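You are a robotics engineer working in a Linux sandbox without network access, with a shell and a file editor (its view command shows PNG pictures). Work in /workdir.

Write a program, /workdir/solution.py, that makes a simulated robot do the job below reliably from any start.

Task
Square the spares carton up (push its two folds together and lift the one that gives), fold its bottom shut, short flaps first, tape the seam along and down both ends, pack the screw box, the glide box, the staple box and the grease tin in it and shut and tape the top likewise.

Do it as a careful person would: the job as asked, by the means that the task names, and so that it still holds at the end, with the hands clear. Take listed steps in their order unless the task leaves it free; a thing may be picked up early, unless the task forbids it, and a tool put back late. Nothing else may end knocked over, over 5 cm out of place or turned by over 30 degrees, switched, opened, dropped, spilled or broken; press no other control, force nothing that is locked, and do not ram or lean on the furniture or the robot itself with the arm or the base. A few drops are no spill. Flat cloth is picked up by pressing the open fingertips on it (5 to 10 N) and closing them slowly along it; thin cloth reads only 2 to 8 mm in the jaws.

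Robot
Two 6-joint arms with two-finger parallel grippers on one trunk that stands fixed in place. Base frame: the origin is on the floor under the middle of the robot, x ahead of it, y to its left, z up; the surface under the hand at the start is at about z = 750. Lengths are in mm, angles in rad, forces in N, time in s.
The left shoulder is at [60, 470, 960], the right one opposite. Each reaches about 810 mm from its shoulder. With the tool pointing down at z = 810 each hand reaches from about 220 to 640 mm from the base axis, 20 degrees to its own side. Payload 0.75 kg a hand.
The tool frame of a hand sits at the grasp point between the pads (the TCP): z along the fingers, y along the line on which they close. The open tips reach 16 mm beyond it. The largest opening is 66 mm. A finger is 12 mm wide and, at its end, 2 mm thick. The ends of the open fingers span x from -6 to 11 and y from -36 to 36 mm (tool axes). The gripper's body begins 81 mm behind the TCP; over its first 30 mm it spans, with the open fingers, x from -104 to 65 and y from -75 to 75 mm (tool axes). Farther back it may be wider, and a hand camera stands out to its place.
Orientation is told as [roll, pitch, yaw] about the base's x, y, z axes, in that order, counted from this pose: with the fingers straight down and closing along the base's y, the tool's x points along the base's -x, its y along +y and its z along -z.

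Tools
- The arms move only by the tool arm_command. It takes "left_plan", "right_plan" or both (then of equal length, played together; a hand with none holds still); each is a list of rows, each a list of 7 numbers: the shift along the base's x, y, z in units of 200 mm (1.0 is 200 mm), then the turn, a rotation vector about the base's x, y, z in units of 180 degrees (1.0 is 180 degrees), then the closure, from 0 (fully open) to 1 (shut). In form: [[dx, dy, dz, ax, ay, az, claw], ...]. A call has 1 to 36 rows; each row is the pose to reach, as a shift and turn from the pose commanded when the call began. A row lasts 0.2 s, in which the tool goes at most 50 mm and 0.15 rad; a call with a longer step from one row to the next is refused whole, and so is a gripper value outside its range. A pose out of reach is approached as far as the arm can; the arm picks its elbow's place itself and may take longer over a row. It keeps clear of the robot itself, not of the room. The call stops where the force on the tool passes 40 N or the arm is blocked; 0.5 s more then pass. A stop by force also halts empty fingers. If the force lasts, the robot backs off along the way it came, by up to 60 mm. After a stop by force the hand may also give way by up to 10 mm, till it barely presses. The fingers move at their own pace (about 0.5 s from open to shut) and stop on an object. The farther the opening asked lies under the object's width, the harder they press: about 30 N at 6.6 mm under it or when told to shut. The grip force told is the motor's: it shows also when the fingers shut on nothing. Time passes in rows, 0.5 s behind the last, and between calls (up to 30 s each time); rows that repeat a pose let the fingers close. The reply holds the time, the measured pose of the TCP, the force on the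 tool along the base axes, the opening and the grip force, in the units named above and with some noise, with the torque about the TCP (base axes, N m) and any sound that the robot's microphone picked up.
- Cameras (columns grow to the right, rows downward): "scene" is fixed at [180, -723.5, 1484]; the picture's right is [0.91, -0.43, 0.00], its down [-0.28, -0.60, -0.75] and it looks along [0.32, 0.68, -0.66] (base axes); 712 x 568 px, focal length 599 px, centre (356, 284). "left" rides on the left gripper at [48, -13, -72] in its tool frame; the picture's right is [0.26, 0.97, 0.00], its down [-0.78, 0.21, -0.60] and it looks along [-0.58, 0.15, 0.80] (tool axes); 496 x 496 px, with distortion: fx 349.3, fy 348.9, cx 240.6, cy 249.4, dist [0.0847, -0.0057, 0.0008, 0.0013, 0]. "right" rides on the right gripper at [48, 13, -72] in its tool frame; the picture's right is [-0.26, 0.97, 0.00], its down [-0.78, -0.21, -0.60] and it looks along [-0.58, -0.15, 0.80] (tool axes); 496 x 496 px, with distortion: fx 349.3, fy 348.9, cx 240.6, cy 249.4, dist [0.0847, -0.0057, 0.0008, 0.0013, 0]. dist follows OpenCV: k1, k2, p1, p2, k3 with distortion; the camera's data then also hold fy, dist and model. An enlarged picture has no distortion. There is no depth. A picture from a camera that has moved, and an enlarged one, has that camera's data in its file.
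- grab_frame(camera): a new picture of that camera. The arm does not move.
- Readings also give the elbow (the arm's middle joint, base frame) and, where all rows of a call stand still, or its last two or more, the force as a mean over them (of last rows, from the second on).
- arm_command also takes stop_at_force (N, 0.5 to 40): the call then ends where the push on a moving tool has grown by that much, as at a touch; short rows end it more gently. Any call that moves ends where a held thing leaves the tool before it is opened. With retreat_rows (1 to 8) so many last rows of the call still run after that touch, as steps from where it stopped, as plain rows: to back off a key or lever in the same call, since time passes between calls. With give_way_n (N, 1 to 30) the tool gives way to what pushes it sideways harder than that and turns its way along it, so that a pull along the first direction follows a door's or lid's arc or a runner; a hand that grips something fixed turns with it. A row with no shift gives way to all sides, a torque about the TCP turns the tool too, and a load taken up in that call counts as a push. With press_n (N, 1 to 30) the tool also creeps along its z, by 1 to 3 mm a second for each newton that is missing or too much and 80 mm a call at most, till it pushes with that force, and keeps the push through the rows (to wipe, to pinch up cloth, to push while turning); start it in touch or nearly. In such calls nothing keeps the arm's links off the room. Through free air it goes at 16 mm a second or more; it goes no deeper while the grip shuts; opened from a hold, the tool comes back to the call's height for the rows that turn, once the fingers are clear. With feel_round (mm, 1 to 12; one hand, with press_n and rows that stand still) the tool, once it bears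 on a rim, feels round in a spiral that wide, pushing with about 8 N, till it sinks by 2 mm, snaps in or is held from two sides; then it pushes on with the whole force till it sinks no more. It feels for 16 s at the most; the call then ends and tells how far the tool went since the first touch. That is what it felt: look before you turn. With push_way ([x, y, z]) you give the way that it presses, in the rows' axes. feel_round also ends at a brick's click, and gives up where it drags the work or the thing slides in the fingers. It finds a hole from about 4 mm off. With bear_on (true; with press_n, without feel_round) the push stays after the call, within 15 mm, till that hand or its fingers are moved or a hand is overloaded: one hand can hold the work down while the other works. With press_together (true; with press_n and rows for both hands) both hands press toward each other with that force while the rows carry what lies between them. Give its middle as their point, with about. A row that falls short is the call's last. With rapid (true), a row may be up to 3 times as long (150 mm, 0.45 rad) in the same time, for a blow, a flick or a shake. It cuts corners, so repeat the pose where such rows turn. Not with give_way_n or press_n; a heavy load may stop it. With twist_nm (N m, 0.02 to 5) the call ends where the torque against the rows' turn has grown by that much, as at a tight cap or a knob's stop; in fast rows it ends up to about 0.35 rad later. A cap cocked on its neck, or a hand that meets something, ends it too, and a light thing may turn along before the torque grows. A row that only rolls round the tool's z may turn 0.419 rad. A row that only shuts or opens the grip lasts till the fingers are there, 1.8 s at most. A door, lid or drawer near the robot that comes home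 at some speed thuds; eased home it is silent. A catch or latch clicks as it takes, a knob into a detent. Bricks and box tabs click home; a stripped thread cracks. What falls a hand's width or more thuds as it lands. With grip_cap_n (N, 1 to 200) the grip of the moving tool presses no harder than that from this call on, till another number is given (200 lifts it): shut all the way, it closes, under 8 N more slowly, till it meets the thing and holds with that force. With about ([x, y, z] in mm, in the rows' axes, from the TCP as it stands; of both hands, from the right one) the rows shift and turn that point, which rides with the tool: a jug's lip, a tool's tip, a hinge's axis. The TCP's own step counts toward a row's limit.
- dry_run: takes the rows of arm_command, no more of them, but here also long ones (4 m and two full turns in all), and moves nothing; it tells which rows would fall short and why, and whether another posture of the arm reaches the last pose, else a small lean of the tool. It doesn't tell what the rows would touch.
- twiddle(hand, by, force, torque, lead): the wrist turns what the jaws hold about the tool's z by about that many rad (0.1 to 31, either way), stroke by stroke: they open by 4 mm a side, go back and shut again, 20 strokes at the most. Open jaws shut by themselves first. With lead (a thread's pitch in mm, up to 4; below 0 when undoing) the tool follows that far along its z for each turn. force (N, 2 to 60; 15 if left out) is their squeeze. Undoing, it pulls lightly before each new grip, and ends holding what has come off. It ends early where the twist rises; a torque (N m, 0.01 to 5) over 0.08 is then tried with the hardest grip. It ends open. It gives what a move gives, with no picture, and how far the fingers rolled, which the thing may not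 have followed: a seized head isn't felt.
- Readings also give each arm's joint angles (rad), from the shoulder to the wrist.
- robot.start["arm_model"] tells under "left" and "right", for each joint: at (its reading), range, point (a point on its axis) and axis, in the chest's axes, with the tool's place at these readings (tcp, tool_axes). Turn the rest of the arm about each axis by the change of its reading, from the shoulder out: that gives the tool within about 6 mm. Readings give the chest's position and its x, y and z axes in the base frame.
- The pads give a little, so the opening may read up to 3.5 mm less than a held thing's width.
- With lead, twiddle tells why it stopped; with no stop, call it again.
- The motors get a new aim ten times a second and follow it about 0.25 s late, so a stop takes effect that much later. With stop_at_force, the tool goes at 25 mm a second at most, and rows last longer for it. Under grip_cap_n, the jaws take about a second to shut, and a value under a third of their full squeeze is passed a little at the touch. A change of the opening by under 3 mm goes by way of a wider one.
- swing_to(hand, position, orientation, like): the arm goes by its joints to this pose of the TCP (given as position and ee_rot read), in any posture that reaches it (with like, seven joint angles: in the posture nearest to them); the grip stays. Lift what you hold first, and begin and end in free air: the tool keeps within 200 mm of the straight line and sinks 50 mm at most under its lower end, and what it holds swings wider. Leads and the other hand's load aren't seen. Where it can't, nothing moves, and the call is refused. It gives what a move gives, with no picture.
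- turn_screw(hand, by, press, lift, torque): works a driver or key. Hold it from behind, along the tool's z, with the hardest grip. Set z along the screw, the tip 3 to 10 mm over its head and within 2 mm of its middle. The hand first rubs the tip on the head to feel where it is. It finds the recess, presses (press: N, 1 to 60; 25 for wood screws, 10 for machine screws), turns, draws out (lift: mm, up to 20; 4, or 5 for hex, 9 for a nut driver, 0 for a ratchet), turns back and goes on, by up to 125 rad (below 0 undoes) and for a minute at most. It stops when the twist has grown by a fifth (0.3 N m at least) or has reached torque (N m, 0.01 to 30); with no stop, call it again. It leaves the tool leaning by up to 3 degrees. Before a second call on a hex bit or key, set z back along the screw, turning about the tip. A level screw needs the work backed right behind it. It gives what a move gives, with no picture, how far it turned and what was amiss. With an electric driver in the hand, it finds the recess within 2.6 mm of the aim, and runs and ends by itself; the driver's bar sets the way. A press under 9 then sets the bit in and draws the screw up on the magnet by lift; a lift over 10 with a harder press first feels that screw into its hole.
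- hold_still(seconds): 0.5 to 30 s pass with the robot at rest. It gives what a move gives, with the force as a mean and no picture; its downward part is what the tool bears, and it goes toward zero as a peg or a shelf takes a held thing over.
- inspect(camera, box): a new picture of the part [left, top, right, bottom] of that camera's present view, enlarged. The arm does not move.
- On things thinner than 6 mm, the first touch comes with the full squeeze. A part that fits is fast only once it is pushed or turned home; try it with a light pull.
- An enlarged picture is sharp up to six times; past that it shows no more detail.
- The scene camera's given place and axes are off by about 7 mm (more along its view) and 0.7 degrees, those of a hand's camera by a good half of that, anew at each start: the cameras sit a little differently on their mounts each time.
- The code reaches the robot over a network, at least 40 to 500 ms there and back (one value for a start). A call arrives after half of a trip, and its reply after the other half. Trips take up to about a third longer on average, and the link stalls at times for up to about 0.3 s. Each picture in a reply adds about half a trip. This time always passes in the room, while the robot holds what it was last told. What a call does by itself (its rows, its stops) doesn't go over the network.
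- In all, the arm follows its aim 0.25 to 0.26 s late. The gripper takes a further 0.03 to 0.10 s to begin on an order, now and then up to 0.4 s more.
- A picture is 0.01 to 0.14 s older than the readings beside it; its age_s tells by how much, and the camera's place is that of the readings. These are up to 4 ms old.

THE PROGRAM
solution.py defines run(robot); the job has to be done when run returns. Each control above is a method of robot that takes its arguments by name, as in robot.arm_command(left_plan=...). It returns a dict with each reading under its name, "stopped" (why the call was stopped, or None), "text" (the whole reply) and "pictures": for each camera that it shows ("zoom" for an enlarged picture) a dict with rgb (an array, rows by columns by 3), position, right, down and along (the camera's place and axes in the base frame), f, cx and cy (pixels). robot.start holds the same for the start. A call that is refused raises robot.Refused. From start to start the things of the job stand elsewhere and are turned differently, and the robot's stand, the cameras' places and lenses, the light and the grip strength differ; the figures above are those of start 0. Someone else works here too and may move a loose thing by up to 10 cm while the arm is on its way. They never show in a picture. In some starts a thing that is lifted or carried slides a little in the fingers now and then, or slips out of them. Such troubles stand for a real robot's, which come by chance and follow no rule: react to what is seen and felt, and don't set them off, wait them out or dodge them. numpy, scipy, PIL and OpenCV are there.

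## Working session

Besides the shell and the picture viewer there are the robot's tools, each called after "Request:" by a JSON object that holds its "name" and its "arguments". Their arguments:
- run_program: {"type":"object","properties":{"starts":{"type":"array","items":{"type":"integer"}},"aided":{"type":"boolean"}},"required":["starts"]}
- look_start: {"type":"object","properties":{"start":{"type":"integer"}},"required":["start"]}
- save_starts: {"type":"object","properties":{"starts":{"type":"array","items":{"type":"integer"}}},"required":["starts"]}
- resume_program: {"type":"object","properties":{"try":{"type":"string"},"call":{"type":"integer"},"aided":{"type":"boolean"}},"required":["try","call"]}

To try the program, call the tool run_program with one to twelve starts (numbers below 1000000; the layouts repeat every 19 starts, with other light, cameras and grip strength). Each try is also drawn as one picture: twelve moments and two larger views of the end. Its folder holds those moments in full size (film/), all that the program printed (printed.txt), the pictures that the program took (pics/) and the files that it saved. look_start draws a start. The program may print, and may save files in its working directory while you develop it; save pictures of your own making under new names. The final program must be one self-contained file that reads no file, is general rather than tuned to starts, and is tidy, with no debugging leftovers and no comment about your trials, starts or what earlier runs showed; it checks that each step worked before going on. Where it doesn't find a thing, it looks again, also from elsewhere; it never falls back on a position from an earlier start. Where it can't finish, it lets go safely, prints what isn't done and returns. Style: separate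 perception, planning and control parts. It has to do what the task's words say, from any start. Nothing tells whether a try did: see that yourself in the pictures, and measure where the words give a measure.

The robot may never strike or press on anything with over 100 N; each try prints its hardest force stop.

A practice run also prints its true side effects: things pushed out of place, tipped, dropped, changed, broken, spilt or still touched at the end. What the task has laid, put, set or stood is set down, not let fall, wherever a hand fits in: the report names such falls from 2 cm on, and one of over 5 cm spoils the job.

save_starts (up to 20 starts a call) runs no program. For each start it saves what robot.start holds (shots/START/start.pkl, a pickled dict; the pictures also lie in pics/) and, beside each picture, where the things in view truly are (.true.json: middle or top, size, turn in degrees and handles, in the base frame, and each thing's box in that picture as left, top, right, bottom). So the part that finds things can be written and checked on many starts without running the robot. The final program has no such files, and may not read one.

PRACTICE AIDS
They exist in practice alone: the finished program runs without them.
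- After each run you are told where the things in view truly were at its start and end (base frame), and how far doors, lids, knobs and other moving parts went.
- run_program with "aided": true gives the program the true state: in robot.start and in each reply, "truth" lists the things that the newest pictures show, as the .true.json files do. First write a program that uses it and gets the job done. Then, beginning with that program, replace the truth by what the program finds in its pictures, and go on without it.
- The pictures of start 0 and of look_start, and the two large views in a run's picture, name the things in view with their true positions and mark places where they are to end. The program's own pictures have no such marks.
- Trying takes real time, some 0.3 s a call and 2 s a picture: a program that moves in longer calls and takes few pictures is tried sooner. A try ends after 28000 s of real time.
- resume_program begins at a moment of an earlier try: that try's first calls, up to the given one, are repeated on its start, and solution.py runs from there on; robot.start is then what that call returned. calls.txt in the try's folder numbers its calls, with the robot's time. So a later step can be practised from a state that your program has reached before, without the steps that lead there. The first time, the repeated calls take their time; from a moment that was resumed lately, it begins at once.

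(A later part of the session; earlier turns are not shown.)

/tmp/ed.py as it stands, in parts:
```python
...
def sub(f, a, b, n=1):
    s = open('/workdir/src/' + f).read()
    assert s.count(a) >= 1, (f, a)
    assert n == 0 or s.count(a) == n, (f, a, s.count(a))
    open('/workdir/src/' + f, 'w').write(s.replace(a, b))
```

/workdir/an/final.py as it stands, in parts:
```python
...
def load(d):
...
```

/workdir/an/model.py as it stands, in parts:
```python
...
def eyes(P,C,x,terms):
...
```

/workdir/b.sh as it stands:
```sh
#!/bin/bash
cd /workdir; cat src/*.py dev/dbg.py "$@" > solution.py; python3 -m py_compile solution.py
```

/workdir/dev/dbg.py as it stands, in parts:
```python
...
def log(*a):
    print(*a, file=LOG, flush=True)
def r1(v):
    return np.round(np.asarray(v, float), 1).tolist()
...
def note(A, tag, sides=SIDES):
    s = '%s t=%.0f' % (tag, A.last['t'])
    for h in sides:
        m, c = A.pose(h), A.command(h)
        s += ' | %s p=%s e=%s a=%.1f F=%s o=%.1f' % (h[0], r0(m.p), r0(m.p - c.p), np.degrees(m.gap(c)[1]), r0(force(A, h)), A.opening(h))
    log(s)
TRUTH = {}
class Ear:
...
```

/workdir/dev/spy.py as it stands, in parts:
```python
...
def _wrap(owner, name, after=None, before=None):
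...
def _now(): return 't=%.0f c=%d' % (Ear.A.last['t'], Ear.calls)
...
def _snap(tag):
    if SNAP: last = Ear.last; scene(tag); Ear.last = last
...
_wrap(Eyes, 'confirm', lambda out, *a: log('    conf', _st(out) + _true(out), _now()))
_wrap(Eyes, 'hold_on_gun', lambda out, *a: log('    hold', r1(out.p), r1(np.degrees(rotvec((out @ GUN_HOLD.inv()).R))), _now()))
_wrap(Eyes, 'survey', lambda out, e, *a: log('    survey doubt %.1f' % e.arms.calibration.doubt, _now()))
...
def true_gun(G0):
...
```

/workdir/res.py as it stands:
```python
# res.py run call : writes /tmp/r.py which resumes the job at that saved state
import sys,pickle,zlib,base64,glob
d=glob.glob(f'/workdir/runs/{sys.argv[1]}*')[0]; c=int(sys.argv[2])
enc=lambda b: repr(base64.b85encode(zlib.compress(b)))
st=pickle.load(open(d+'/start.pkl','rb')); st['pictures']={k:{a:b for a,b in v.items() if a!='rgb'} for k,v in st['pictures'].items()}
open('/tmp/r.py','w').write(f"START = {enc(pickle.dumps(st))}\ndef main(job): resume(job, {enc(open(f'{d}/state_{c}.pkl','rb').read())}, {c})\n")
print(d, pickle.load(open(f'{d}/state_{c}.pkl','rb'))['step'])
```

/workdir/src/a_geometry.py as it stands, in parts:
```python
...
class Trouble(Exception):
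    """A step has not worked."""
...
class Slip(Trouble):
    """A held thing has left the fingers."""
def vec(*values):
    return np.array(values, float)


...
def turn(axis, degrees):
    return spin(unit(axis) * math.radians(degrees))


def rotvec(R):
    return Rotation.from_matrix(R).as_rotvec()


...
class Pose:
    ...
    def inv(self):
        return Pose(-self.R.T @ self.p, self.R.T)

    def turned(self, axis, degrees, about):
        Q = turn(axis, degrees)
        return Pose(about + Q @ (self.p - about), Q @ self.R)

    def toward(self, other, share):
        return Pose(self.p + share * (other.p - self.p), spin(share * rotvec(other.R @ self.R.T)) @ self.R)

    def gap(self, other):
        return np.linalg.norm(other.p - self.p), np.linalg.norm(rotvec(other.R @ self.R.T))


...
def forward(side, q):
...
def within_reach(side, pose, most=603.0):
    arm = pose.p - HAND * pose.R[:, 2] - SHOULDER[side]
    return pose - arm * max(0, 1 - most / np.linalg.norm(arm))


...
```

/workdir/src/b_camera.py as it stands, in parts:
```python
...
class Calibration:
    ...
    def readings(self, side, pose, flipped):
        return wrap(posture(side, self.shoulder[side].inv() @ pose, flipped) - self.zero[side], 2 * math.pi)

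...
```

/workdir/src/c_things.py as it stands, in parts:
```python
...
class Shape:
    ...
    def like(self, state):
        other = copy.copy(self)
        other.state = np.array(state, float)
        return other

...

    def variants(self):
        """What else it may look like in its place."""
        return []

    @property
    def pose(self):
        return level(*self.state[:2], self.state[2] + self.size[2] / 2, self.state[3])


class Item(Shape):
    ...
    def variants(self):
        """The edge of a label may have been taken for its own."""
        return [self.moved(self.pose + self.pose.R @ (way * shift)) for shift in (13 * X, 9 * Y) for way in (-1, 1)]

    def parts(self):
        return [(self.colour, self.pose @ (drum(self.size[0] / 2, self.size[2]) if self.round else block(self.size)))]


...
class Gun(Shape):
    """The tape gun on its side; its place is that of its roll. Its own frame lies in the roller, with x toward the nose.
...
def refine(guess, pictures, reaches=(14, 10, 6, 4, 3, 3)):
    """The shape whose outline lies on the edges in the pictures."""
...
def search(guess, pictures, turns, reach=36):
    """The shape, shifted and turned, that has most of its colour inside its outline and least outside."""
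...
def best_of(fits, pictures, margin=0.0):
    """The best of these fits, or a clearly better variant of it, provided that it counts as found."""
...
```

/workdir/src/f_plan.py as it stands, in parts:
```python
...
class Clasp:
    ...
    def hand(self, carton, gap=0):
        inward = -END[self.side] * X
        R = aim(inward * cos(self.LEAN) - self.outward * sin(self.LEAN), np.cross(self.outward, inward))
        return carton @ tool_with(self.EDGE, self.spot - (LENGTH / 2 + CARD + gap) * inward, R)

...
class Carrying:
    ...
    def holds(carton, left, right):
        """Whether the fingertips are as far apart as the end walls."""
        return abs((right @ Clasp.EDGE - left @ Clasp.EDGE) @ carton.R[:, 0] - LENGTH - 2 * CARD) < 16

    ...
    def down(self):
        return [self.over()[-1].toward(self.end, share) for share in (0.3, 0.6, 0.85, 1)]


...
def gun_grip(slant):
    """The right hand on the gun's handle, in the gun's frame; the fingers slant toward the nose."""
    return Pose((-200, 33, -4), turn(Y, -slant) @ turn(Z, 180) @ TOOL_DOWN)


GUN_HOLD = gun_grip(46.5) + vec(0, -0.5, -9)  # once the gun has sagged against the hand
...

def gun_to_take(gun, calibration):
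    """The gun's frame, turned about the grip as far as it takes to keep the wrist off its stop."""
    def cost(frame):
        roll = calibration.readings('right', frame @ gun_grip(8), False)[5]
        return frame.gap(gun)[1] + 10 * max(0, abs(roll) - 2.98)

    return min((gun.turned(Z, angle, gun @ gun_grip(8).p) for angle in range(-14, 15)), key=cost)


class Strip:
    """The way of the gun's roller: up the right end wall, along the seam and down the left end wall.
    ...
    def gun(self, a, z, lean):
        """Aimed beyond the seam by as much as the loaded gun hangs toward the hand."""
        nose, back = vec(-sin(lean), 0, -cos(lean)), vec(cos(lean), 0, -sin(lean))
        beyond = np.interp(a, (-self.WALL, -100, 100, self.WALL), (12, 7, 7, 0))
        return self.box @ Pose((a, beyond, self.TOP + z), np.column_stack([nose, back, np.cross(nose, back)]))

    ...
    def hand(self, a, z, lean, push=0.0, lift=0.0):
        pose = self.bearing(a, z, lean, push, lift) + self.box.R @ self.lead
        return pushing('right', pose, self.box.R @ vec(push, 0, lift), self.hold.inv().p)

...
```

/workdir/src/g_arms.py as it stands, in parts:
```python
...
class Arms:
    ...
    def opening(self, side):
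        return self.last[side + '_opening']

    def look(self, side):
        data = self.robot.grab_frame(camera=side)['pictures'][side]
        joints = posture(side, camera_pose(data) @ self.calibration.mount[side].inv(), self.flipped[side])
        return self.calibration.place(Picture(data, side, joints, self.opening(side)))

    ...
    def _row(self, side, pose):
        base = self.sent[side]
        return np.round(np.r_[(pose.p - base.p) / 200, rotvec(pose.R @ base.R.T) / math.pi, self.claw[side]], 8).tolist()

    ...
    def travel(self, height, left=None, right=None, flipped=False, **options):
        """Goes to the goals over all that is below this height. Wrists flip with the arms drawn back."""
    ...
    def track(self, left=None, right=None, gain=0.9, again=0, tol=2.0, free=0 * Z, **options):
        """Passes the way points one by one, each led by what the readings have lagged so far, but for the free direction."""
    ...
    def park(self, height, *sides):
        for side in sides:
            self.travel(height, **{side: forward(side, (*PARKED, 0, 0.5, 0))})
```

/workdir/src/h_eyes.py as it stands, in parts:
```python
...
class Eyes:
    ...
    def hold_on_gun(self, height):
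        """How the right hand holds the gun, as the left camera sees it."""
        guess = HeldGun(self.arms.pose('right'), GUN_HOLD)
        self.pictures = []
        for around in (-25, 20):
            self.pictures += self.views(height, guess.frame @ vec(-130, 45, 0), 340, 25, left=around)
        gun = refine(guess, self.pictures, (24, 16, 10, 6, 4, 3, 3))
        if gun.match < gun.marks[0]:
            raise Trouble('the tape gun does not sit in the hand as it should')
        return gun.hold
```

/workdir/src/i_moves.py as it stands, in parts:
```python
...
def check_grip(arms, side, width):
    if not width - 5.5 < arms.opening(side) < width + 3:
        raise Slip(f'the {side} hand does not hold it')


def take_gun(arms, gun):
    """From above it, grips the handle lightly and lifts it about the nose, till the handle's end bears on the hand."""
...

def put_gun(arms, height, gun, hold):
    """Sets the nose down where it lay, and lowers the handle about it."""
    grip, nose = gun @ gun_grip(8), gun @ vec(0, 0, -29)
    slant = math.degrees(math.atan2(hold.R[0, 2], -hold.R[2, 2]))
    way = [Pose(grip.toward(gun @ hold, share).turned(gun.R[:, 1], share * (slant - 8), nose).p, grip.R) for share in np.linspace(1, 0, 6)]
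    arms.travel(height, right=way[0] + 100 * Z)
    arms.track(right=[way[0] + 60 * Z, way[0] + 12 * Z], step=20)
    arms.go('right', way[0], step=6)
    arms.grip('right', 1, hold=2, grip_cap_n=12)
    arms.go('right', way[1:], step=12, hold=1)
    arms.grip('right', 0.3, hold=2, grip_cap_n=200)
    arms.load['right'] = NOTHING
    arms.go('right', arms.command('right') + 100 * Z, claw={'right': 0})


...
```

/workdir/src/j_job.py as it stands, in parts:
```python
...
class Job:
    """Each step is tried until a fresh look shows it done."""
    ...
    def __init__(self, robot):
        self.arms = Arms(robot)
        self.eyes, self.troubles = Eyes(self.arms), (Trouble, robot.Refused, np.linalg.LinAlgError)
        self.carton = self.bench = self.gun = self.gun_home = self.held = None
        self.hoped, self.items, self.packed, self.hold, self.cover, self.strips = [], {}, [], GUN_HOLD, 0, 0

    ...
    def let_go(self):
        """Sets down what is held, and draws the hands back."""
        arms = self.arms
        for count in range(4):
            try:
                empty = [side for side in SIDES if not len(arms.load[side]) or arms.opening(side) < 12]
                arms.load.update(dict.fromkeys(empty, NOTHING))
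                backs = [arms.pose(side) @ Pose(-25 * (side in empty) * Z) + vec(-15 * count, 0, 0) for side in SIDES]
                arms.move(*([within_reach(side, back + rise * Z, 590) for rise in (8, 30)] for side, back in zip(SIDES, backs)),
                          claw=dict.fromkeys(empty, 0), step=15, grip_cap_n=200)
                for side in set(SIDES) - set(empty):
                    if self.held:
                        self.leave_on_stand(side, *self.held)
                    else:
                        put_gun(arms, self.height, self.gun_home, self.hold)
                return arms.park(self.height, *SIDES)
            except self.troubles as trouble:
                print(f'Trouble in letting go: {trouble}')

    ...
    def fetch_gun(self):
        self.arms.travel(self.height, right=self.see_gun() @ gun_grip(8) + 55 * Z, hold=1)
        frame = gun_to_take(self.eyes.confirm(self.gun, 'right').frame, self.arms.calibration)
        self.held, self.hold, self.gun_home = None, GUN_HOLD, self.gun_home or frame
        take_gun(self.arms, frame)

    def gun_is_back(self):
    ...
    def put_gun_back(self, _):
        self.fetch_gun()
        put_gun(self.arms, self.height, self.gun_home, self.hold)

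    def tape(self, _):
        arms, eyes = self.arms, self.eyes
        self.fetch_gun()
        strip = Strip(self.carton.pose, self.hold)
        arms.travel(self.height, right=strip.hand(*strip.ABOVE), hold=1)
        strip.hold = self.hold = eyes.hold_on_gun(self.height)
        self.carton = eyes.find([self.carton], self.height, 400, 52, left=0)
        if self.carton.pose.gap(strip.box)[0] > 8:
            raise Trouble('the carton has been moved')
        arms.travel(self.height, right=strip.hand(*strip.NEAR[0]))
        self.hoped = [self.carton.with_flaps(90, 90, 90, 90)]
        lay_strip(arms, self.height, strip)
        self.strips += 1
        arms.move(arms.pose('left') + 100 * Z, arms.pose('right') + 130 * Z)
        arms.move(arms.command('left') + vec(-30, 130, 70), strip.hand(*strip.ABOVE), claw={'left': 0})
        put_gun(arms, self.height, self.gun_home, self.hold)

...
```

```bash
cd /workdir && cat > /tmp/e.py <<'E'
from ed import sub
sub('c_things.py','''    def parts(self):
        return [(colour, self.frame @ part) for colour, part in Gun.PARTS]
''','''    def variants(self):
        """It may have slid along its handle, and then have swung down."""
        changes = itertools.product((-75, -50, -25, 0, 20), range(-24, 97, 12)) if self.match < self.marks[1] else []
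        return [self.like([slide, 0, 0, 0, -swing, 0]) for slide, swing in changes]

    def parts(self):
        return [(colour, self.frame @ part) for colour, part in Gun.PARTS]
''')
sub('h_eyes.py','''        """How the right hand holds the gun, as the left camera sees it."""''','''        """How the right hand holds the gun, if the left camera can see that."""''')
sub('h_eyes.py','''        gun = refine(guess, self.pictures, (24, 16, 10, 6, 4, 3, 3))
        if gun.match < gun.marks[0]:
            raise Trouble('the tape gun does not sit in the hand as it should')
        return gun.hold
''','''        gun = best_of([refine(guess, self.pictures, (24, 16, 10, 6, 4, 3, 3))], self.pictures)
        return gun and gun.hold
''')
sub('f_plan.py','''def gun_to_take(''','''def is_firm(hold):
    """Whether the end of the handle still bears on the hand."""
    return hold.p[0] > GUN_HOLD.p[0] - 10 and np.all(np.less(hold.gap(GUN_HOLD), (20, 0.2)))


def laying_down(gun, hold):
    """The upright hand's way from where the nose of the gun comes down in its place, to where the gun lies."""
    grip, nose = gun @ (gun_grip(8) + (hold.p[0] - GUN_HOLD.p[0]) * X), gun @ vec(8, 0, -29)
    slant = math.degrees(math.atan2(hold.R[0, 2], -hold.R[2, 2]))
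    return [Pose(grip.toward(gun @ hold, share).turned(gun.R[:, 1], share * (slant - 8), nose).p, grip.R) for share in np.linspace(1, 0, 8)]


def gun_to_take(''')
sub('i_moves.py','''def put_gun(arms, height, gun, hold):
    """Sets the nose down where it lay, and lowers the handle about it."""
    grip, nose = gun @ gun_grip(8), gun @ vec(0, 0, -29)
    slant = math.degrees(math.atan2(hold.R[0, 2], -hold.R[2, 2]))
    way = [Pose(grip.toward(gun @ hold, share).turned(gun.R[:, 1], share * (slant - 8), nose).p, grip.R) for share in np.linspace(1, 0, 6)]
    arms.travel(height, right=way[0] + 100 * Z)
    arms.track(right=[way[0] + 60 * Z, way[0] + 12 * Z], step=20)
''','''def put_gun(arms, way):
    """From above its place, sets the nose down and lowers the handle about it."""
    arms.track(right=[within_reach('right', way[0] + rise * Z, 595) for rise in (60, 12)], step=20)
''')
sub('j_job.py','''put_gun(arms, self.height, self.gun_home, self.hold)
                return''','''self.lay_gun_down()
                return''')
sub('j_job.py','''        self.hoped, self.items, self.packed, self.hold, self.cover, self.strips = [], {}, [], GUN_HOLD, 0, 0''','''        self.hoped, self.items, self.packed, self.cover, self.strips = [], {}, [], 0, 0''')
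sub('j_job.py','''        self.held, self.hold, self.gun_home = None, GUN_HOLD, self.gun_home or frame
        take_gun(self.arms, frame)
''','''        self.held, self.gun_home = None, self.gun_home or frame
        take_gun(self.arms, frame)

    def lay_gun_down(self):
        """It may have slid in the fingers, so the way down goes by how it is seen to hang."""
        self.arms.travel(self.height, right=self.gun_home @ gun_grip(8) + vec(70, 0, 330), hold=1)
        hold = self.eyes.hold_on_gun(self.height) or GUN_HOLD
        self.arms.park(self.height, 'left')
        check_grip(self.arms, 'right', 23)
        put_gun(self.arms, laying_down(self.gun_home, hold))
''')
sub('j_job.py','''        self.fetch_gun()
        put_gun(self.arms, self.height, self.gun_home, self.hold)
''','''        self.fetch_gun()
        self.lay_gun_down()
''')
sub('j_job.py','''        strip = Strip(self.carton.pose, self.hold)
        arms.travel(self.height, right=strip.hand(*strip.ABOVE), hold=1)
        strip.hold = self.hold = eyes.hold_on_gun(self.height)
''','''        strip = Strip(self.carton.pose, GUN_HOLD)
        arms.travel(self.height, right=strip.hand(*strip.ABOVE), hold=1)
        strip.hold = eyes.hold_on_gun(self.height)
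        if not strip.hold or not is_firm(strip.hold):
            raise Trouble('the tape gun does not sit in the hand as it should')
''')
sub('j_job.py','''        put_gun(arms, self.height, self.gun_home, self.hold)
''','''        self.lay_gun_down()
''')
sub('j_job.py','''        check_grip(self.arms, 'right', 23)
        put_gun(''','''        put_gun(''')
E
./py /tmp/e.py; grep -n "self.hold\b" src/j_job.py; sed -n '/^class Pose/,/^def /p' src/a_geometry.py
```

```text
class Pose:
    def __init__(self, p=(0, 0, 0), R=np.eye(3)):
        self.p, self.R = np.array(p, float), np.array(R, float)

    def __matmul__(self, other):
        if isinstance(other, Pose):
            return Pose(self.p + self.R @ other.p, self.R @ other.R)
        return np.asarray(other, float) @ self.R.T + self.p

    def __add__(self, shift):
        return Pose(self.p + shift, self.R)

    def __sub__(self, shift):
        return Pose(self.p - shift, self.R)

    @property
    def yaw(self):
        return bearing(self.R[:, 0])

    def inv(self):
        return Pose(-self.R.T @ self.p, self.R.T)

    def turned(self, axis, degrees, about):
        Q = turn(axis, degrees)
        return Pose(about + Q @ (self.p - about), Q @ self.R)

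    def toward(self, other, share):
        return Pose(self.p + share * (other.p - self.p), spin(share * rotvec(other.R @ self.R.T)) @ self.R)

    def gap(self, other):
        return np.linalg.norm(other.p - self.p), np.linalg.norm(rotvec(other.R @ self.R.T))


def level(x, y, z, yaw):
```

```bash
cd /workdir && cat > /tmp/e.py <<'E'
from ed import sub
sub('g_arms.py','''    def look(self, side):''','''    def holds(self, side):
        return len(self.load[side]) > 0 and self.opening(side) > 12

    def look(self, side):''')
sub('j_job.py','''if not len(arms.load[side]) or arms.opening(side) < 12]''','''if not arms.holds(side)]''')
sub('i_moves.py','''    arms.track(right=[within_reach('right', way[0]''','''    if not arms.holds('right'):
        raise Slip('the tape gun has left the hand')
    arms.track(right=[within_reach('right', way[0]''')
E
./py /tmp/e.py
python3 - <<'E'
s=open('dev/spy.py').read()
a=s.index("_wrap(Eyes, 'hold_on_gun'"); b=s.index('\n',a)
s=s[:a]+"""def _hl(out, fits, pics, *a):
    if fits and isinstance(fits[0], HeldGun):
        log('    hold', 'NONE' if not out else '%s m=%.2f d=%.1f' % (r1(out.state), out.match, out.doubt), 'first m=%.2f n=%d' % (fits[0].match, len(fits)), 'o=%.1f' % Ear.A.opening('right'), _now())
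        if out and 'red tape gun' in TRUTH:
            _snap('hold'); T = true_gun(out.frame); H = T.inv() @ out.hand; log('      true', r1(H.p - GUN_HOLD.p), r1(np.degrees(rotvec(H.R @ GUN_HOLD.R.T))))
_wrap(G, 'best_of', _hl)"""+s[b:]
open('dev/spy.py','w').write(s)
E
cat > dev/slid.py <<'E'
TLOG=0; STEPS=7; Job.TRIES=6
_SL=[(22,0),(45,1),(70,1),(30,0)]
_tg=take_gun
def take_gun(arms, gun):
    if _SL:
        s,fail=_SL.pop(0); log('   INJECT slide',s); _tg(arms, gun @ Pose(-s*X))
        if fail: raise Slip('injected')
    else: _tg(arms, gun)
def _pl(out,*a):
    g=TRUTH.get('red tape gun',{}); log('      gun',{k:g.get(k) for k in ('centre','yaw','tilt')})
_wrap(G,'put_gun',_pl)
def _w2(out, arms, *a, **k):
    if _sys._getframe(2).f_code.co_name=='put_gun' or _sys._getframe(3).f_code.co_name=='put_gun': note(arms,'      p',['right'])
_wrap(Arms,'move',_w2)
E
python3 res.py 096 140; ./b.sh dev/spy.py /tmp/r.py dev/slid.py && echo built; grep -n "" runs/096_start105/calls.txt | sed -n '138,142p'; ls runs/096_start105/*.pkl
```

```text
/workdir/runs/096_start105 tape the bottom
built
138:138 317.4 s arm_command
139:139 317.6 s grab_frame
140:140 318.1 s grab_frame
141:141 325.6 s arm_command
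142:142 325.9 s grab_frame
runs/096_start105/rec.pkl
runs/096_start105/start.pkl
runs/096_start105/state_0.pkl
runs/096_start105/state_140.pkl
runs/096_start105/state_33.pkl
runs/096_start105/state_60.pkl
runs/096_start105/state_79.pkl
runs/096_start105/state_98.pkl
```

Request:
{"name": "resume_program", "arguments": {"try": "096_start105", "call": 140, "aided": true}}

```text
start 105: the program ran to its end; ended at 1362 s after 360 calls; force stops 1, the hardest at 40 N; side effects: tape gun is still touched; picture: runs/097_start105/film.png
truly, at the start (base frame, mm): spares carton middle [336.0, -64.0, 752.0], turned -93.0 degrees; screw box middle [300.0, 220.0, 771.0], turned 19.0 degrees; spares carton inside top [294.0, -62.0, 828.0], turned -93.0 degrees; glide box middle [353.0, 348.0, 781.0], turned 19.0 degrees; staple box middle [386.0, 252.0, 768.0], turned 19.0 degrees; grease tin middle [266.0, 318.0, 774.0], turned 19.0 degrees; spares carton left wall middle [338.0, -29.0, 758.0], turned to 2.0 degrees (shut 90.0, open 0.0); spares carton left top flap middle [420.0, -33.0, 758.0], turned to 0.0 degrees (shut 90.0, open 0.0); spares carton front top flap middle [422.0, -68.0, 752.0], turned to 0.0 degrees (shut 90.0, open 0.0); spares carton left bottom flap middle [255.0, -24.0, 758.0], turned to 0.0 degrees (shut 90.0, open 0.0); spares carton front bottom flap middle [250.0, -59.0, 752.0], turned to 0.0 degrees (shut 90.0, open 0.0); spares carton back wall middle [328.0, -213.0, 761.0], turned to 178.0 degrees (shut 90.0, open 0.0); spares carton back top flap middle [414.0, -218.0, 761.0], turned to 0.0 degrees (shut 90.0, open 0.0); spares carton back bottom flap middle [242.0, -209.0, 761.0], turned to 0.0 degrees (shut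 90.0, open 0.0); spares carton right wall middle [326.0, -249.0, 754.0], turned to 2.0 degrees (shut 90.0, open 0.0); spares carton right top flap middle [408.0, -253.0, 754.0], turned to -0.0 degrees (shut 90.0, open 0.0)
truly, at the end (base frame, mm): spares carton middle [257.0, -202.0, 874.0], turned -49.0 degrees; screw box middle [300.0, 220.0, 771.0], turned 19.0 degrees; spares carton inside top [315.0, -151.0, 916.0], turned -49.0 degrees; glide box middle [353.0, 348.0, 781.0], turned 19.0 degrees; staple box middle [386.0, 252.0, 768.0], turned 19.0 degrees; grease tin middle [266.0, 318.0, 774.0], turned 19.0 degrees; spares carton back bottom flap middle [348.0, -131.0, 922.0], turned to 90.3 degrees (shut 90.0, open 0.0); spares carton front bottom flap middle [286.0, -177.0, 922.0], turned to 90.3 degrees (shut 90.0, open 0.0); spares carton right wall middle [391.0, -238.0, 874.0], turned to 87.4 degrees (shut 90.0, open 0.0); spares carton left bottom flap middle [267.0, -99.0, 918.0], turned to 90.4 degrees (shut 90.0, open 0.0); spares carton back wall middle [377.0, -105.0, 874.0], turned to 92.6 degrees (shut 90.0, open 0.0); carton leaflet middle [670.0, -160.0, 963.0], turned -90.0 degrees
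truly, parts that move: spares carton left wall turns from 90 (shut) to 0 (open) degrees: 2 at the start, 2 to 135 on the way, 87.4 at the end; spares carton left top flap turns from 90 (shut) to 0 (open) degrees: 0 at the start, 0 to 0 on the way, 0 at the end; spares carton front top flap turns from 90 (shut) to 0 (open) degrees: 0 at the start, -1.3 to 1.1 on the way, 1.1 at the end; spares carton left bottom flap turns from 90 (shut) to 0 (open) degrees: 0 at the start, 0 to 159.1 on the way, 90.4 at the end; spares carton front bottom flap turns from 90 (shut) to 0 (open) degrees: 0 at the start, 0 to 90.3 on the way, 90.3 at the end; spares carton back wall turns from 90 (shut) to 0 (open) degrees: 178 at the start, 45 to 178 on the way, 92.6 at the end; spares carton back top flap turns from 90 (shut) to 0 (open) degrees: 0 at the start, 0 to 2.8 on the way, 0.4 at the end; spares carton back bottom flap turns from 90 (shut) to 0 (open) degrees: 0 at the start, 0 to 90.4 on the way, 90.3 at the end
Trouble on try 1 to tape the bottom: right hand out of reach, approached as far as the arm can
Trouble on try 2 to tape the bottom: right hand out of reach, approached as far as the arm can
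Trouble on try 3 to tape the bottom: right hand out of reach, approached as far as the arm can
Trouble on try 4 to tape the bottom: right hand out of reach, approached as far as the arm can
Trouble on try 5 to tape the bottom: right hand out of reach, approached as far as the arm can
Trouble in letting go: right hand out of reach, approached as far as the arm can
Trouble in letting go: right hand out of reach, approached as far as the arm can
Trouble in letting go: right hand out of reach, approached as far as the arm can
Trouble in letting go: right hand out of reach, approached as far as the arm can
Trouble on try 1 to put the tape gun back: the tape gun was not found
Trouble in letting go: stopped in row 9 (right hand): the force on the tool passed its limit at 40 N (the readings are from after the stop); the commanded pose is now the measured one
Trouble on try 2 to put the tape gun back: the tape gun was not found
Trouble on try 3 to put the tape gun back: right hand out of reach, approached as far as the arm can
Trouble on try 4 to put the tape gun back: right hand out of reach, approached as far as the arm can
Trouble on try 5 to put the tape gun back: the tape gun was not found
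Trouble on try 6 to put the tape gun back: the tape gun was not found
Not done: put the tape gun back, lay it on its side, stand it upright, place it for packing, open its flaps wide, pack the screw box
```

```bash
cd /workdir; cut -c1-200 runs/097_start105/log.txt | grep -v "heard" | head -150
```

```text
== tape the bottom 0 t=317 c=140
    see tape gun [393,-474,750,0,-1] m=0.86 d=0.9 | true 396,-470,779 yaw 0.0 t=317 c=142
    conf tape gun [393,-474,750,0,0] m=0.72 d=0.3 | true 396,-470,779 yaw 0.0 t=328 c=145
   INJECT slide 22
      !  right hand out of reach, approached as far as the arm can row 3 (row 3: the arm would meet the robot's body; short by 6.0 mm and 0.0 rad)
   TROUBLE Trouble('right hand out of reach, approached as far as the arm can') t=330 c=146 @ move:1226 < track:1259 < take_gun:1501 < take_gun:2017 < fetch_gun:1770 < tape:1789 < <lambda>:1619
     t=330 | l p=243,30,1159 e=0,0,0 a=0.0 F=-1,3,-5 o=65.7 | r p=284,-499,806 e=0,0,0 a=0.0 F=2,0,4 o=65.9
    see carton [315,-155,748,-49,87,88,88,48,47] m=0.88 d=0.4 So | true 318,-153,874 yaw -49 lbf90 rbf89 bbf49 fbf48 lw87 t=358 c=158
== tape the bottom 1 t=358 c=158
    see tape gun [393,-474,749,0,-1] m=0.85 d=0.9 | true 396,-470,779 yaw 0.0 t=368 c=160
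    conf tape gun [393,-474,749,0,0] m=0.73 d=0.3 | true 396,-470,779 yaw 0.0 t=378 c=163
   INJECT slide 45
      !  right hand out of reach, approached as far as the arm can row 3 (row 3: the arm would meet the robot's body; short by 7.0 mm and 0.0 rad)
   TROUBLE Trouble('right hand out of reach, approached as far as the arm can') t=380 c=164 @ move:1226 < track:1259 < take_gun:1501 < take_gun:2017 < fetch_gun:1770 < tape:1789 < <lambda>:1619
     t=380 | l p=244,30,1152 e=0,0,0 a=0.0 F=-2,3,-2 o=65.7 | r p=280,-500,813 e=0,0,0 a=0.0 F=2,0,5 o=65.9
    see carton [315,-155,748,-49,87,88,88,48,47] m=0.87 d=0.4 So | true 318,-153,874 yaw -49 lbf90 rbf89 bbf49 fbf48 lw87 t=408 c=176
== tape the bottom 2 t=408 c=176
    see tape gun [394,-474,749,0,-1] m=0.86 d=0.9 | true 396,-470,779 yaw 0.0 t=418 c=178
    conf tape gun [393,-474,749,0,0] m=0.73 d=0.3 | true 396,-470,779 yaw 0.0 t=429 c=181
   INJECT slide 70
      !  right hand out of reach, approached as far as the arm can row 3 (row 3: the arm would meet the robot's body; short by 9.0 mm and 0.0 rad)
   TROUBLE Trouble('right hand out of reach, approached as far as the arm can') t=431 c=182 @ move:1226 < track:1259 < take_gun:1501 < take_gun:2017 < fetch_gun:1770 < tape:1789 < <lambda>:1619
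     t=431 | l p=245,31,1153 e=0,0,0 a=0.0 F=-2,4,-3 o=65.7 | r p=277,-499,816 e=0,0,0 a=0.0 F=6,0,-4 o=65.9
    see carton [315,-155,748,-49,87,88,87,48,47] m=0.87 d=0.4 So | true 318,-153,874 yaw -49 lbf90 rbf89 bbf49 fbf48 lw87 t=459 c=194
== tape the bottom 3 t=459 c=194
    see tape gun [394,-474,749,0,-1] m=0.85 d=0.9 | true 396,-470,779 yaw 0.0 t=469 c=196
    conf tape gun [393,-474,749,0,0] m=0.73 d=0.3 | true 396,-470,779 yaw 0.0 t=480 c=199
   INJECT slide 30
      !  right hand out of reach, approached as far as the arm can row 3 (row 3: the arm would meet the robot's body; short by 5.0 mm and 0.0 rad)
   TROUBLE Trouble('right hand out of reach, approached as far as the arm can') t=482 c=200 @ move:1226 < track:1259 < take_gun:1501 < take_gun:2017 < fetch_gun:1770 < tape:1789 < <lambda>:1619
     t=482 | l p=245,31,1152 e=0,0,0 a=0.0 F=-2,4,-2 o=65.7 | r p=284,-500,809 e=0,0,0 a=0.0 F=1,0,5 o=65.9
    see carton [315,-155,748,-49,87,88,87,48,47] m=0.87 d=0.3 So | true 318,-153,874 yaw -49 lbf90 rbf89 bbf49 fbf48 lw87 t=510 c=212
== tape the bottom 4 t=510 c=212
    see tape gun [393,-474,749,0,-1] m=0.85 d=0.8 | true 396,-470,779 yaw 0.0 t=519 c=214
    conf tape gun [393,-474,749,0,0] m=0.75 d=0.3 | true 396,-470,779 yaw 0.0 t=529 c=217
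    take_gun done   t=544 c=222
    hold [0.2, 0.4, 1.4, 1.0, -0.7, 0.6] m=0.63 d=0.9 first m=0.63 n=1 o=21.7 t=563 c=229
      true [2.5, 2.2, 3.2] [4.9, -1.0, 0.8]
    see carton [315,-153,750,-49,88,88,87,49,46] m=0.85 d=0.5 So | true 318,-153,874 yaw -49 lbf90 rbf89 bbf49 fbf48 lw87 t=567 c=232
    lay_strip done   t=632 c=258
    hold [-6.7, 0.5, -1.8, 1.0, 0.2, 1.3] m=0.71 d=1.5 first m=0.71 n=1 o=21.9 t=655 c=267
      true [-7.6, -3.2, -0.9] [-1.8, -0.3, 1.2]
      p t=664 | r p=342,-502,951 e=-4,-1,-3 a=1.5 F=0,0,0 o=22.0
      p t=665 | r p=349,-502,908 e=-2,-1,0 a=0.6 F=-1,-1,5 o=22.0
      p t=667 | r p=343,-501,893 e=-4,0,-1 a=0.8 F=-9,2,13 o=22.0
      p t=668 | r p=341,-500,891 e=-6,1,-3 a=1.2 F=-8,1,11 o=22.1
      !  right hand out of reach, approached as far as the arm can row 13 (row 13: the arm would meet the robot's body; short by 5.0 mm and 0.0 rad)
   TROUBLE Trouble('right hand out of reach, approached as far as the arm can') t=672 c=274 @ move:1226 < go:1234 < put_gun:1519 < lay_gun_down:1777 < tape:1804 < <lambda>:1619
     t=672 | l p=432,241,1271 e=0,0,0 a=0.0 F=4,-2,3 o=66.0 | r p=294,-501,790 e=0,0,0 a=0.0 F=3,0,3 o=22.1
    hold [-8.4, 0.4, 1.2, 0.8, -4.3, 0.6] m=0.74 d=1.5 first m=0.74 n=1 o=21.9 t=692 c=285
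      true [-10.1, -2.4, 0.8] [5.0, -4.2, 0.2]
      p t=701 | r p=357,-500,966 e=-3,1,-3 a=1.7 F=1,0,0 o=21.9
      p t=702 | r p=358,-500,921 e=-4,1,-3 a=2.0 F=1,0,1 o=21.9
      p t=704 | r p=357,-501,910 e=-2,0,1 a=0.9 F=-6,0,12 o=21.9
      p t=705 | r p=355,-500,909 e=-4,1,0 a=1.0 F=-6,1,10 o=22.2
      !  right hand out of reach, approached as far as the arm can row 13 (row 13: the arm would meet the robot's body; short by 6.0 mm and 0.0 rad)
      !  right hand out of reach, approached as far as the arm can row 1 (row 1: the arm would meet the robot's body; short by 6.0 mm and 0.017 rad)
      !  right hand out of reach, approached as far as the arm can row 1 (row 1: the arm would meet the robot's body; short by 8.0 mm and 0.017 rad)
      !  right hand out of reach, approached as far as the arm can row 1 (row 1: the arm would meet the robot's body; short by 8.0 mm and 0.017 rad)
    see carton [315,-155,749,-49,87,90,90,90,90] m=0.82 d=0.4 So | true 317,-154,874 yaw -49 lbf90 rbf90 bbf90 fbf90 lw87 t=730 c=303
    cover [1.0, 1.0, 1.0]
    see NOTHING tape gun [393,-474,749,0,-1] m=0.85 d=0.8 t=740 c=305
    see NOTHING tape gun [393,-474,749,0,-1] m=0.85 d=0.8 t=746 c=307
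    see NOTHING tape gun [393,-474,749,0,-1] m=0.85 d=0.8 t=752 c=309
    disc NOTHING tape gun
    disc NOTHING tape gun
    disc NOTHING tape gun
    disc NOTHING tape gun
    disc NOTHING tape gun
    disc NOTHING tape gun
    disc NOTHING tape gun
    disc NOTHING tape gun
    hold NONE first m=0.00 n=1 o=65.9 t=842 c=334
      p t=853 | r p=352,-501,950 e=-2,1,-2 a=0.9 F=-2,-1,1 o=65.9
      p t=855 | r p=354,-501,904 e=-1,1,-1 a=0.8 F=1,0,3 o=65.9
      p t=856 | r p=353,-501,891 e=-1,1,-1 a=0.6 F=1,1,4 o=65.9
      p t=862 | r p=352,-502,889 e=-2,0,-2 a=0.3 F=0,0,2 o=0.0
      ! stopped 864.1 stopped in row 9 (right hand): the force on the tool passed its limit at 40 N (the readings are from after the stop); th
    see carton [315,-156,749,-49,87,90,90,90,90] m=0.85 d=0.4 So | true 317,-154,874 yaw -49 lbf90 rbf90 bbf90 fbf90 lw87 t=887 c=351
    cover [1.0, 1.0, 1.0]
    see NOTHING tape gun [393,-474,749,0,-1] m=0.85 d=0.8 t=895 c=353
    see tape gun [353,-504,751,-5,-7] m=0.55 d=0.7 | true 357,-500,805 yaw -12.0 t=901 c=355
== put the tape gun back 1 t=901 c=355
    see tape gun [355,-503,751,-13,-7] m=0.56 d=1.0 | true 357,-500,805 yaw -12.0 t=907 c=357
    see NOTHING tape gun [353,-504,751,-5,-7] m=0.55 d=0.7 t=912 c=359
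    see NOTHING tape gun [353,-504,751,-5,-7] m=0.55 d=0.7 t=919 c=361
    disc NOTHING tape gun
    disc NOTHING tape gun
    disc NOTHING tape gun
    disc NOTHING tape gun
    disc NOTHING tape gun
    disc NOTHING tape gun
    disc NOTHING tape gun
    disc NOTHING tape gun
   TROUBLE Unseen('the tape gun was not found') t=976 c=379 @ locate:1690 < see_gun:1763 < fetch_gun:1767 < put_gun_back:1784
     t=976 | l p=431,241,1272 e=-2,0,-1 a=0.6 F=3,-2,1 o=66.0 | r p=231,-310,1066 e=2,-2,1 a=0.2 F=-4,-3,-3 o=66.1
    see carton [315,-155,749,-49,87,90,90,89,89] m=0.85 d=0.4 So | true 317,-154,874 yaw -49 lbf90 rbf90 bbf90 fbf90 lw87 t=995 c=386
    cover [1.0, 1.0, 1.0]
    see tape gun [355,-503,751,-13,-7] m=0.55 d=1.0 | true 357,-500,805 yaw -12.0 t=1003 c=388
    see tape gun [354,-504,752,-8,-5] m=0.56 d=0.7 | true 357,-500,805 yaw -12.0 t=1008 c=390
== put the tape gun back 2 t=1008 c=390
    see tape gun [354,-503,752,-13,-7] m=0.59 d=1.0 | true 357,-500,805 yaw -12.0 t=1014 c=392
    see tape gun [354,-504,753,-8,-5] m=0.57 d=0.7 | true 357,-500,805 yaw -12.0 t=1020 c=394
      !  right hand out of reach, approached as far as the arm can row 31 (row 31: the arm would meet the robot's body; short by 6.0 mm and 0.0 rad)
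   TROUBLE Trouble('right hand out of reach, approached as far as the arm can') t=1031 c=395 @ move:1226 < travel:1251 < fetch_gun:1767 < put_gun_back:1784
     t=1031 | l p=243,30,1151 e=0,0,0 a=0.0 F=-1,1,-1 o=66.0 | r p=257,-518,838 e=0,0,0 a=0.0 F=-1,1,4 o=66.1
    see carton [315,-156,749,-49,87,90,90,89,89] m=0.86 d=0.4 So | true 317,-154,874 yaw -49 lbf90 rbf90 bbf90 fbf90 lw87 t=1058 c=407
    cover [1.0, 1.0, 1.0]
    see tape gun [354,-503,753,-13,-7] m=0.57 d=1.0 | true 358,-500,805 yaw -12.0 t=1066 c=409
    see tape gun [354,-504,754,-8,-5] m=0.56 d=0.7 | true 358,-500,805 yaw -12.0 t=1072 c=411
== put the tape gun back 3 t=1072 c=411
    see tape gun [354,-503,754,-13,-7] m=0.56 d=1.0 | true 358,-500,805 yaw -12.0 t=1078 c=413
    see tape gun [354,-504,755,-8,-5] m=0.56 d=0.7 | true 358,-500,805 yaw -12.0 t=1084 c=415
      !  right hand out of reach, approached as far as the arm can row 31 (row 31: the arm would meet the robot's body; short by 5.0 mm and 0.0 rad)
   TROUBLE Trouble('right hand out of reach, approached as far as the arm can') t=1095 c=416 @ move:1226 < travel:1251 < fetch_gun:1767 < put_gun_back:1784
     t=1095 | l p=244,30,1153 e=0,0,0 a=0.0 F=-1,2,-1 o=66.0 | r p=256,-518,841 e=0,0,0 a=0.0 F=2,0,4 o=66.1
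    see carton [314,-156,749,-49,87,90,90,89,89] m=0.85 d=0.4 So | true 317,-154,874 yaw -49 lbf90 rbf90 bbf90 fbf90 lw87 t=1121 c=428
    cover [1.0, 1.0, 1.0]
    see tape gun [354,-503,755,-13,-7] m=0.55 d=1.0 | true 358,-500,805 yaw -12.0 t=1130 c=430
    see tape gun [354,-504,755,-8,-5] m=0.56 d=0.6 | true 358,-500,805 yaw -12.0 t=1135 c=432
== put the tape gun back 4 t=1135 c=432
    see NOTHING tape gun [354,-504,755,-8,-5] m=0.56 d=0.6 t=1141 c=434
    see NOTHING tape gun [354,-504,755,-8,-5] m=0.56 d=0.6 t=1146 c=436
    see NOTHING tape gun [354,-504,755,-8,-5] m=0.56 d=0.6 t=1153 c=438
    disc NOTHING tape gun
    disc NOTHING tape gun
    disc NOTHING tape gun
    disc NOTHING tape gun
    disc NOTHING tape gun
    disc NOTHING tape gun
    disc NOTHING tape gun
    disc NOTHING tape gun
   TROUBLE Unseen('the tape gun was not found') t=1215 c=456 @ locate:1690 < see_gun:1763 < fetch_gun:1767 < put_gun_back:1784
     t=1215 | l p=433,243,1271 e=0,2,-2 a=0.3 F=2,-1,1 o=66.0 | r p=230,-309,1065 e=1,0,1 a=0.1 F=-4,-4,-4 o=66.1
    see carton [314,-155,749,-49,87,90,90,89,89] m=0.84 d=0.4 So | true 317,-154,874 yaw -49 lbf90 rbf90 bbf90 fbf90 lw87 t=1234 c=463
    cover [1.0, 1.0, 1.0]
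    see tape gun [354,-503,755,-13,-7] m=0.56 d=1.0 | true 358,-500,805 yaw -12.0 t=1243 c=465
    see NOTHING tape gun [354,-504,755,-8,-5] m=0.56 d=0.6 t=1248 c=467
    see NOTHING tape gun [354,-504,755,-8,-5] m=0.56 d=0.6 t=1254 c=469
    disc NOTHING tape gun
    disc NOTHING tape gun
    disc NOTHING tape gun
    disc NOTHING tape gun
    disc NOTHING tape gun
    disc NOTHING tape gun
    disc NOTHING tape gun
    disc NOTHING tape gun
    see carton [315,-156,749,-49,87,90,90,89,88] m=0.85 d=0.4 So | true 317,-154,874 yaw -49 lbf90 rbf90 bbf90 fbf90 lw87 t=1335 c=493
    cover [1.0, 1.0, 1.0]
    see tape gun [355,-503,755,-13,-7] m=0.57 d=1.0 | true 358,-500,805 yaw -12.0 t=1343 c=495
```

```bash
cd /workdir
python3 res.py 096 140 && cat > /tmp/w1.py <<'E'
TLOG=0
def _map(self):
    A=self.arms; A.travel(self.height, right=Pose((340,-480,900),gun_grip(8).R)); import re
    for y,yaw in ((-400,0),(-440,0),(-470,0),(-500,0),(-540,0),(-600,0),(-470,-25),(-420,-25),(-520,-25),(-560,20),(-520,-50)):
        s='y %d yaw %d:'%(y,yaw)
        for slant in (8,0,-8,-16):
            R=turn(Z,yaw)@gun_grip(slant).R; rows=[]; xs=list(range(320,180,-4))
            for x in xs:
                q=A.calibration.readings('right',Pose((x,y,775),R),False); rows.append(A._row('right',forward('right',q)))
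            try: r=Ear.E.r.dry_run(right_plan=rows)
            except Exception as e: s+=' ERR '+str(e)[:80]; continue
            t=r['text']
            if y==-400 and slant==8: log(t[:900])
            m=re.search(r'rows? (\d+)',t); why=re.search(r'row \d+: ([^;]*)',t)
            s+='  %d: %s %s'%(slant, xs[int(m.group(1))-1] if m else 'all', why.group(1)[-10:] if why else '')
        log(s)
Job.run=_map
E
./b.sh dev/spy.py /tmp/r.py /tmp/w1.py && echo built
```

```text
/workdir/runs/096_start105 tape the bottom
built
```

Request:
{"name": "resume_program", "arguments": {"try": "096_start105", "call": 140}}

```text
start 105: the program ran to its end; ended at 341 s after 46 calls; force stops 0; side effects: none; picture: runs/098_start105/film.png
truly, at the start (base frame, mm): spares carton middle [336.0, -64.0, 752.0], turned -93.0 degrees; screw box middle [300.0, 220.0, 771.0], turned 19.0 degrees; spares carton inside top [294.0, -62.0, 828.0], turned -93.0 degrees; glide box middle [353.0, 348.0, 781.0], turned 19.0 degrees; staple box middle [386.0, 252.0, 768.0], turned 19.0 degrees; grease tin middle [266.0, 318.0, 774.0], turned 19.0 degrees; spares carton left wall middle [338.0, -29.0, 758.0], turned to 2.0 degrees (shut 90.0, open 0.0); spares carton left top flap middle [420.0, -33.0, 758.0], turned to 0.0 degrees (shut 90.0, open 0.0); spares carton front top flap middle [422.0, -68.0, 752.0], turned to 0.0 degrees (shut 90.0, open 0.0); spares carton left bottom flap middle [255.0, -24.0, 758.0], turned to 0.0 degrees (shut 90.0, open 0.0); spares carton front bottom flap middle [250.0, -59.0, 752.0], turned to 0.0 degrees (shut 90.0, open 0.0); spares carton back wall middle [328.0, -213.0, 761.0], turned to 178.0 degrees (shut 90.0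, open 0.0); spares carton back top flap middle [414.0, -218.0, 761.0], turned to 0.0 degrees (shut 90.0, open 0.0); spares carton back bottom flap middle [242.0, -209.0, 761.0], turned to 0.0 degrees (shut 90.0, open 0.0); spares carton right wall middle [326.0, -249.0, 754.0], turned to 2.0 degrees (shut 90.0, open 0.0); spares carton right top flap middle [408.0, -253.0, 754.0], turned to -0.0 degrees (shut 90.0, open 0.0)
truly, at the end (base frame, mm): spares carton middle [258.0, -201.0, 874.0], turned -49.0 degrees; screw box middle [300.0, 220.0, 771.0], turned 19.0 degrees; spares carton inside top [316.0, -151.0, 916.0], turned -49.0 degrees; glide box middle [353.0, 348.0, 781.0], turned 19.0 degrees; staple box middle [386.0, 252.0, 768.0], turned 19.0 degrees; grease tin middle [266.0, 318.0, 774.0], turned 19.0 degrees; red tape gun middle [360.0, -480.0, 779.0], turned 0.0 degrees; spares carton right wall middle [392.0, -237.0, 874.0], turned to 87.4 degrees (shut 90.0, open 0.0); spares carton right top flap middle [392.0, -237.0, 792.0], turned to -0.0 degrees (shut 90.0, open 0.0); spares carton right bottom flap middle [368.0, -207.0, 919.0], turned to 89.3 degrees (shut 90.0, open 0.0); spares carton left bottom flap middle [268.0, -99.0, 918.0], turned to 90.4 degrees (shut 90.0, open 0.0); spares carton back bottom flap middle [356.0, -124.0, 947.0], turned to 49.2 degrees (shut 90.0, open 0.0); spares carton left wall middle [244.0, -69.0, 874.0], turned to 87.4 degrees (shut 90.0, open 0.0); spares carton front bottom flap middle [279.0, -183.0, 948.0], turned to 47.7 degrees (shut 90.0, open 0.0); spares carton front top flap middle [258.0, -201.0, 788.0], turned to 0.3 degrees (shut 90.0, open 0.0); spares carton back wall middle [378.0, -105.0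, 874.0], turned to 92.6 degrees (shut 90.0, open 0.0)
truly, parts that move: spares carton left wall turns from 90 (shut) to 0 (open) degrees: 2 at the start, 2 to 87.4 on the way, 87.4 at the end; spares carton left top flap turns from 90 (shut) to 0 (open) degrees: 0 at the start, 0 to 0 on the way, 0 at the end; spares carton front top flap turns from 90 (shut) to 0 (open) degrees: 0 at the start, 0 to 0.3 on the way, 0.3 at the end; spares carton left bottom flap turns from 90 (shut) to 0 (open) degrees: 0 at the start, 0 to 90.4 on the way, 90.4 at the end; spares carton front bottom flap turns from 90 (shut) to 0 (open) degrees: 0 at the start, 0 to 47.7 on the way, 47.7 at the end; spares carton back wall turns from 90 (shut) to 0 (open) degrees: 178 at the start, 92.6 to 178 on the way, 92.6 at the end; spares carton back top flap turns from 90 (shut) to 0 (open) degrees: 0 at the start, 0 to 0 on the way, 0 at the end; spares carton back bottom flap turns from 90 (shut) to 0 (open) degrees: 0 at the start, 0 to 49.2 on the way, 49.2 at the end
```

```bash
cd /workdir && cut -c1-700 runs/098*/log.txt
```

```text
right hand would fall short: row 1, 2, 3, 4, 5, 6, 7, 8, 9, 10, 11, 12, 13, 14, 15, 16, 17, 18, 19, 20, 21, 22, 23, 24, 25, 26, 27, 28, 29, 30, 31, 32, 33, 34, 35 (row 1: joint 6 at its end (1 is at the shoulder); short by 137.0 mm and 0.105 rad; no clear posture reaches the last pose from here)
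y -400 yaw 0:  8: 320  shoulder)  0: 320  shoulder)  -8: 320  shoulder)  -16: 320  shoulder)
y -440 yaw 0:  8: 320  shoulder)  0: 320  shoulder)  -8: 320  shoulder)  -16: 320  shoulder)
y -470 yaw 0:  8: 320  shoulder)  0: 320  shoulder)  -8: 320  shoulder)  -16: 320  shoulder)
y -500 yaw 0:  8: 292 bot's body  0: 272 bot's body  -8: 252 bot's body  -16: 320  shoulder)
y -540 yaw 0:  8: 288 bot's body  0: 268 bot's body  -8: 248 bot's body  -16: 224 bot's body
y -600 yaw 0:  8: 204 bot's body  0: 196 bot's body  -8: 188 bot's body  -16: all 
y -470 yaw -25:  8: 320  shoulder)  0: 320  shoulder)  -8: 320  shoulder)  -16: 320  shoulder)
y -420 yaw -25:  8: 320  shoulder)  0: 320  shoulder)  -8: 320  shoulder)  -16: 320  shoulder)
y -520 yaw -25:  8: 320  shoulder)  0: 320  shoulder)  -8: 320  shoulder)  -16: 320  shoulder)
y -560 yaw 20:  8: 220 bot's body  0: 212 bot's body  -8: 204 bot's body  -16: 200 bot's body
y -520 yaw -50:  8: 320  shoulder)  0: 320  shoulder)  -8: 320  shoulder)  -16: 320  shoulder)
END t=325 c=142
```

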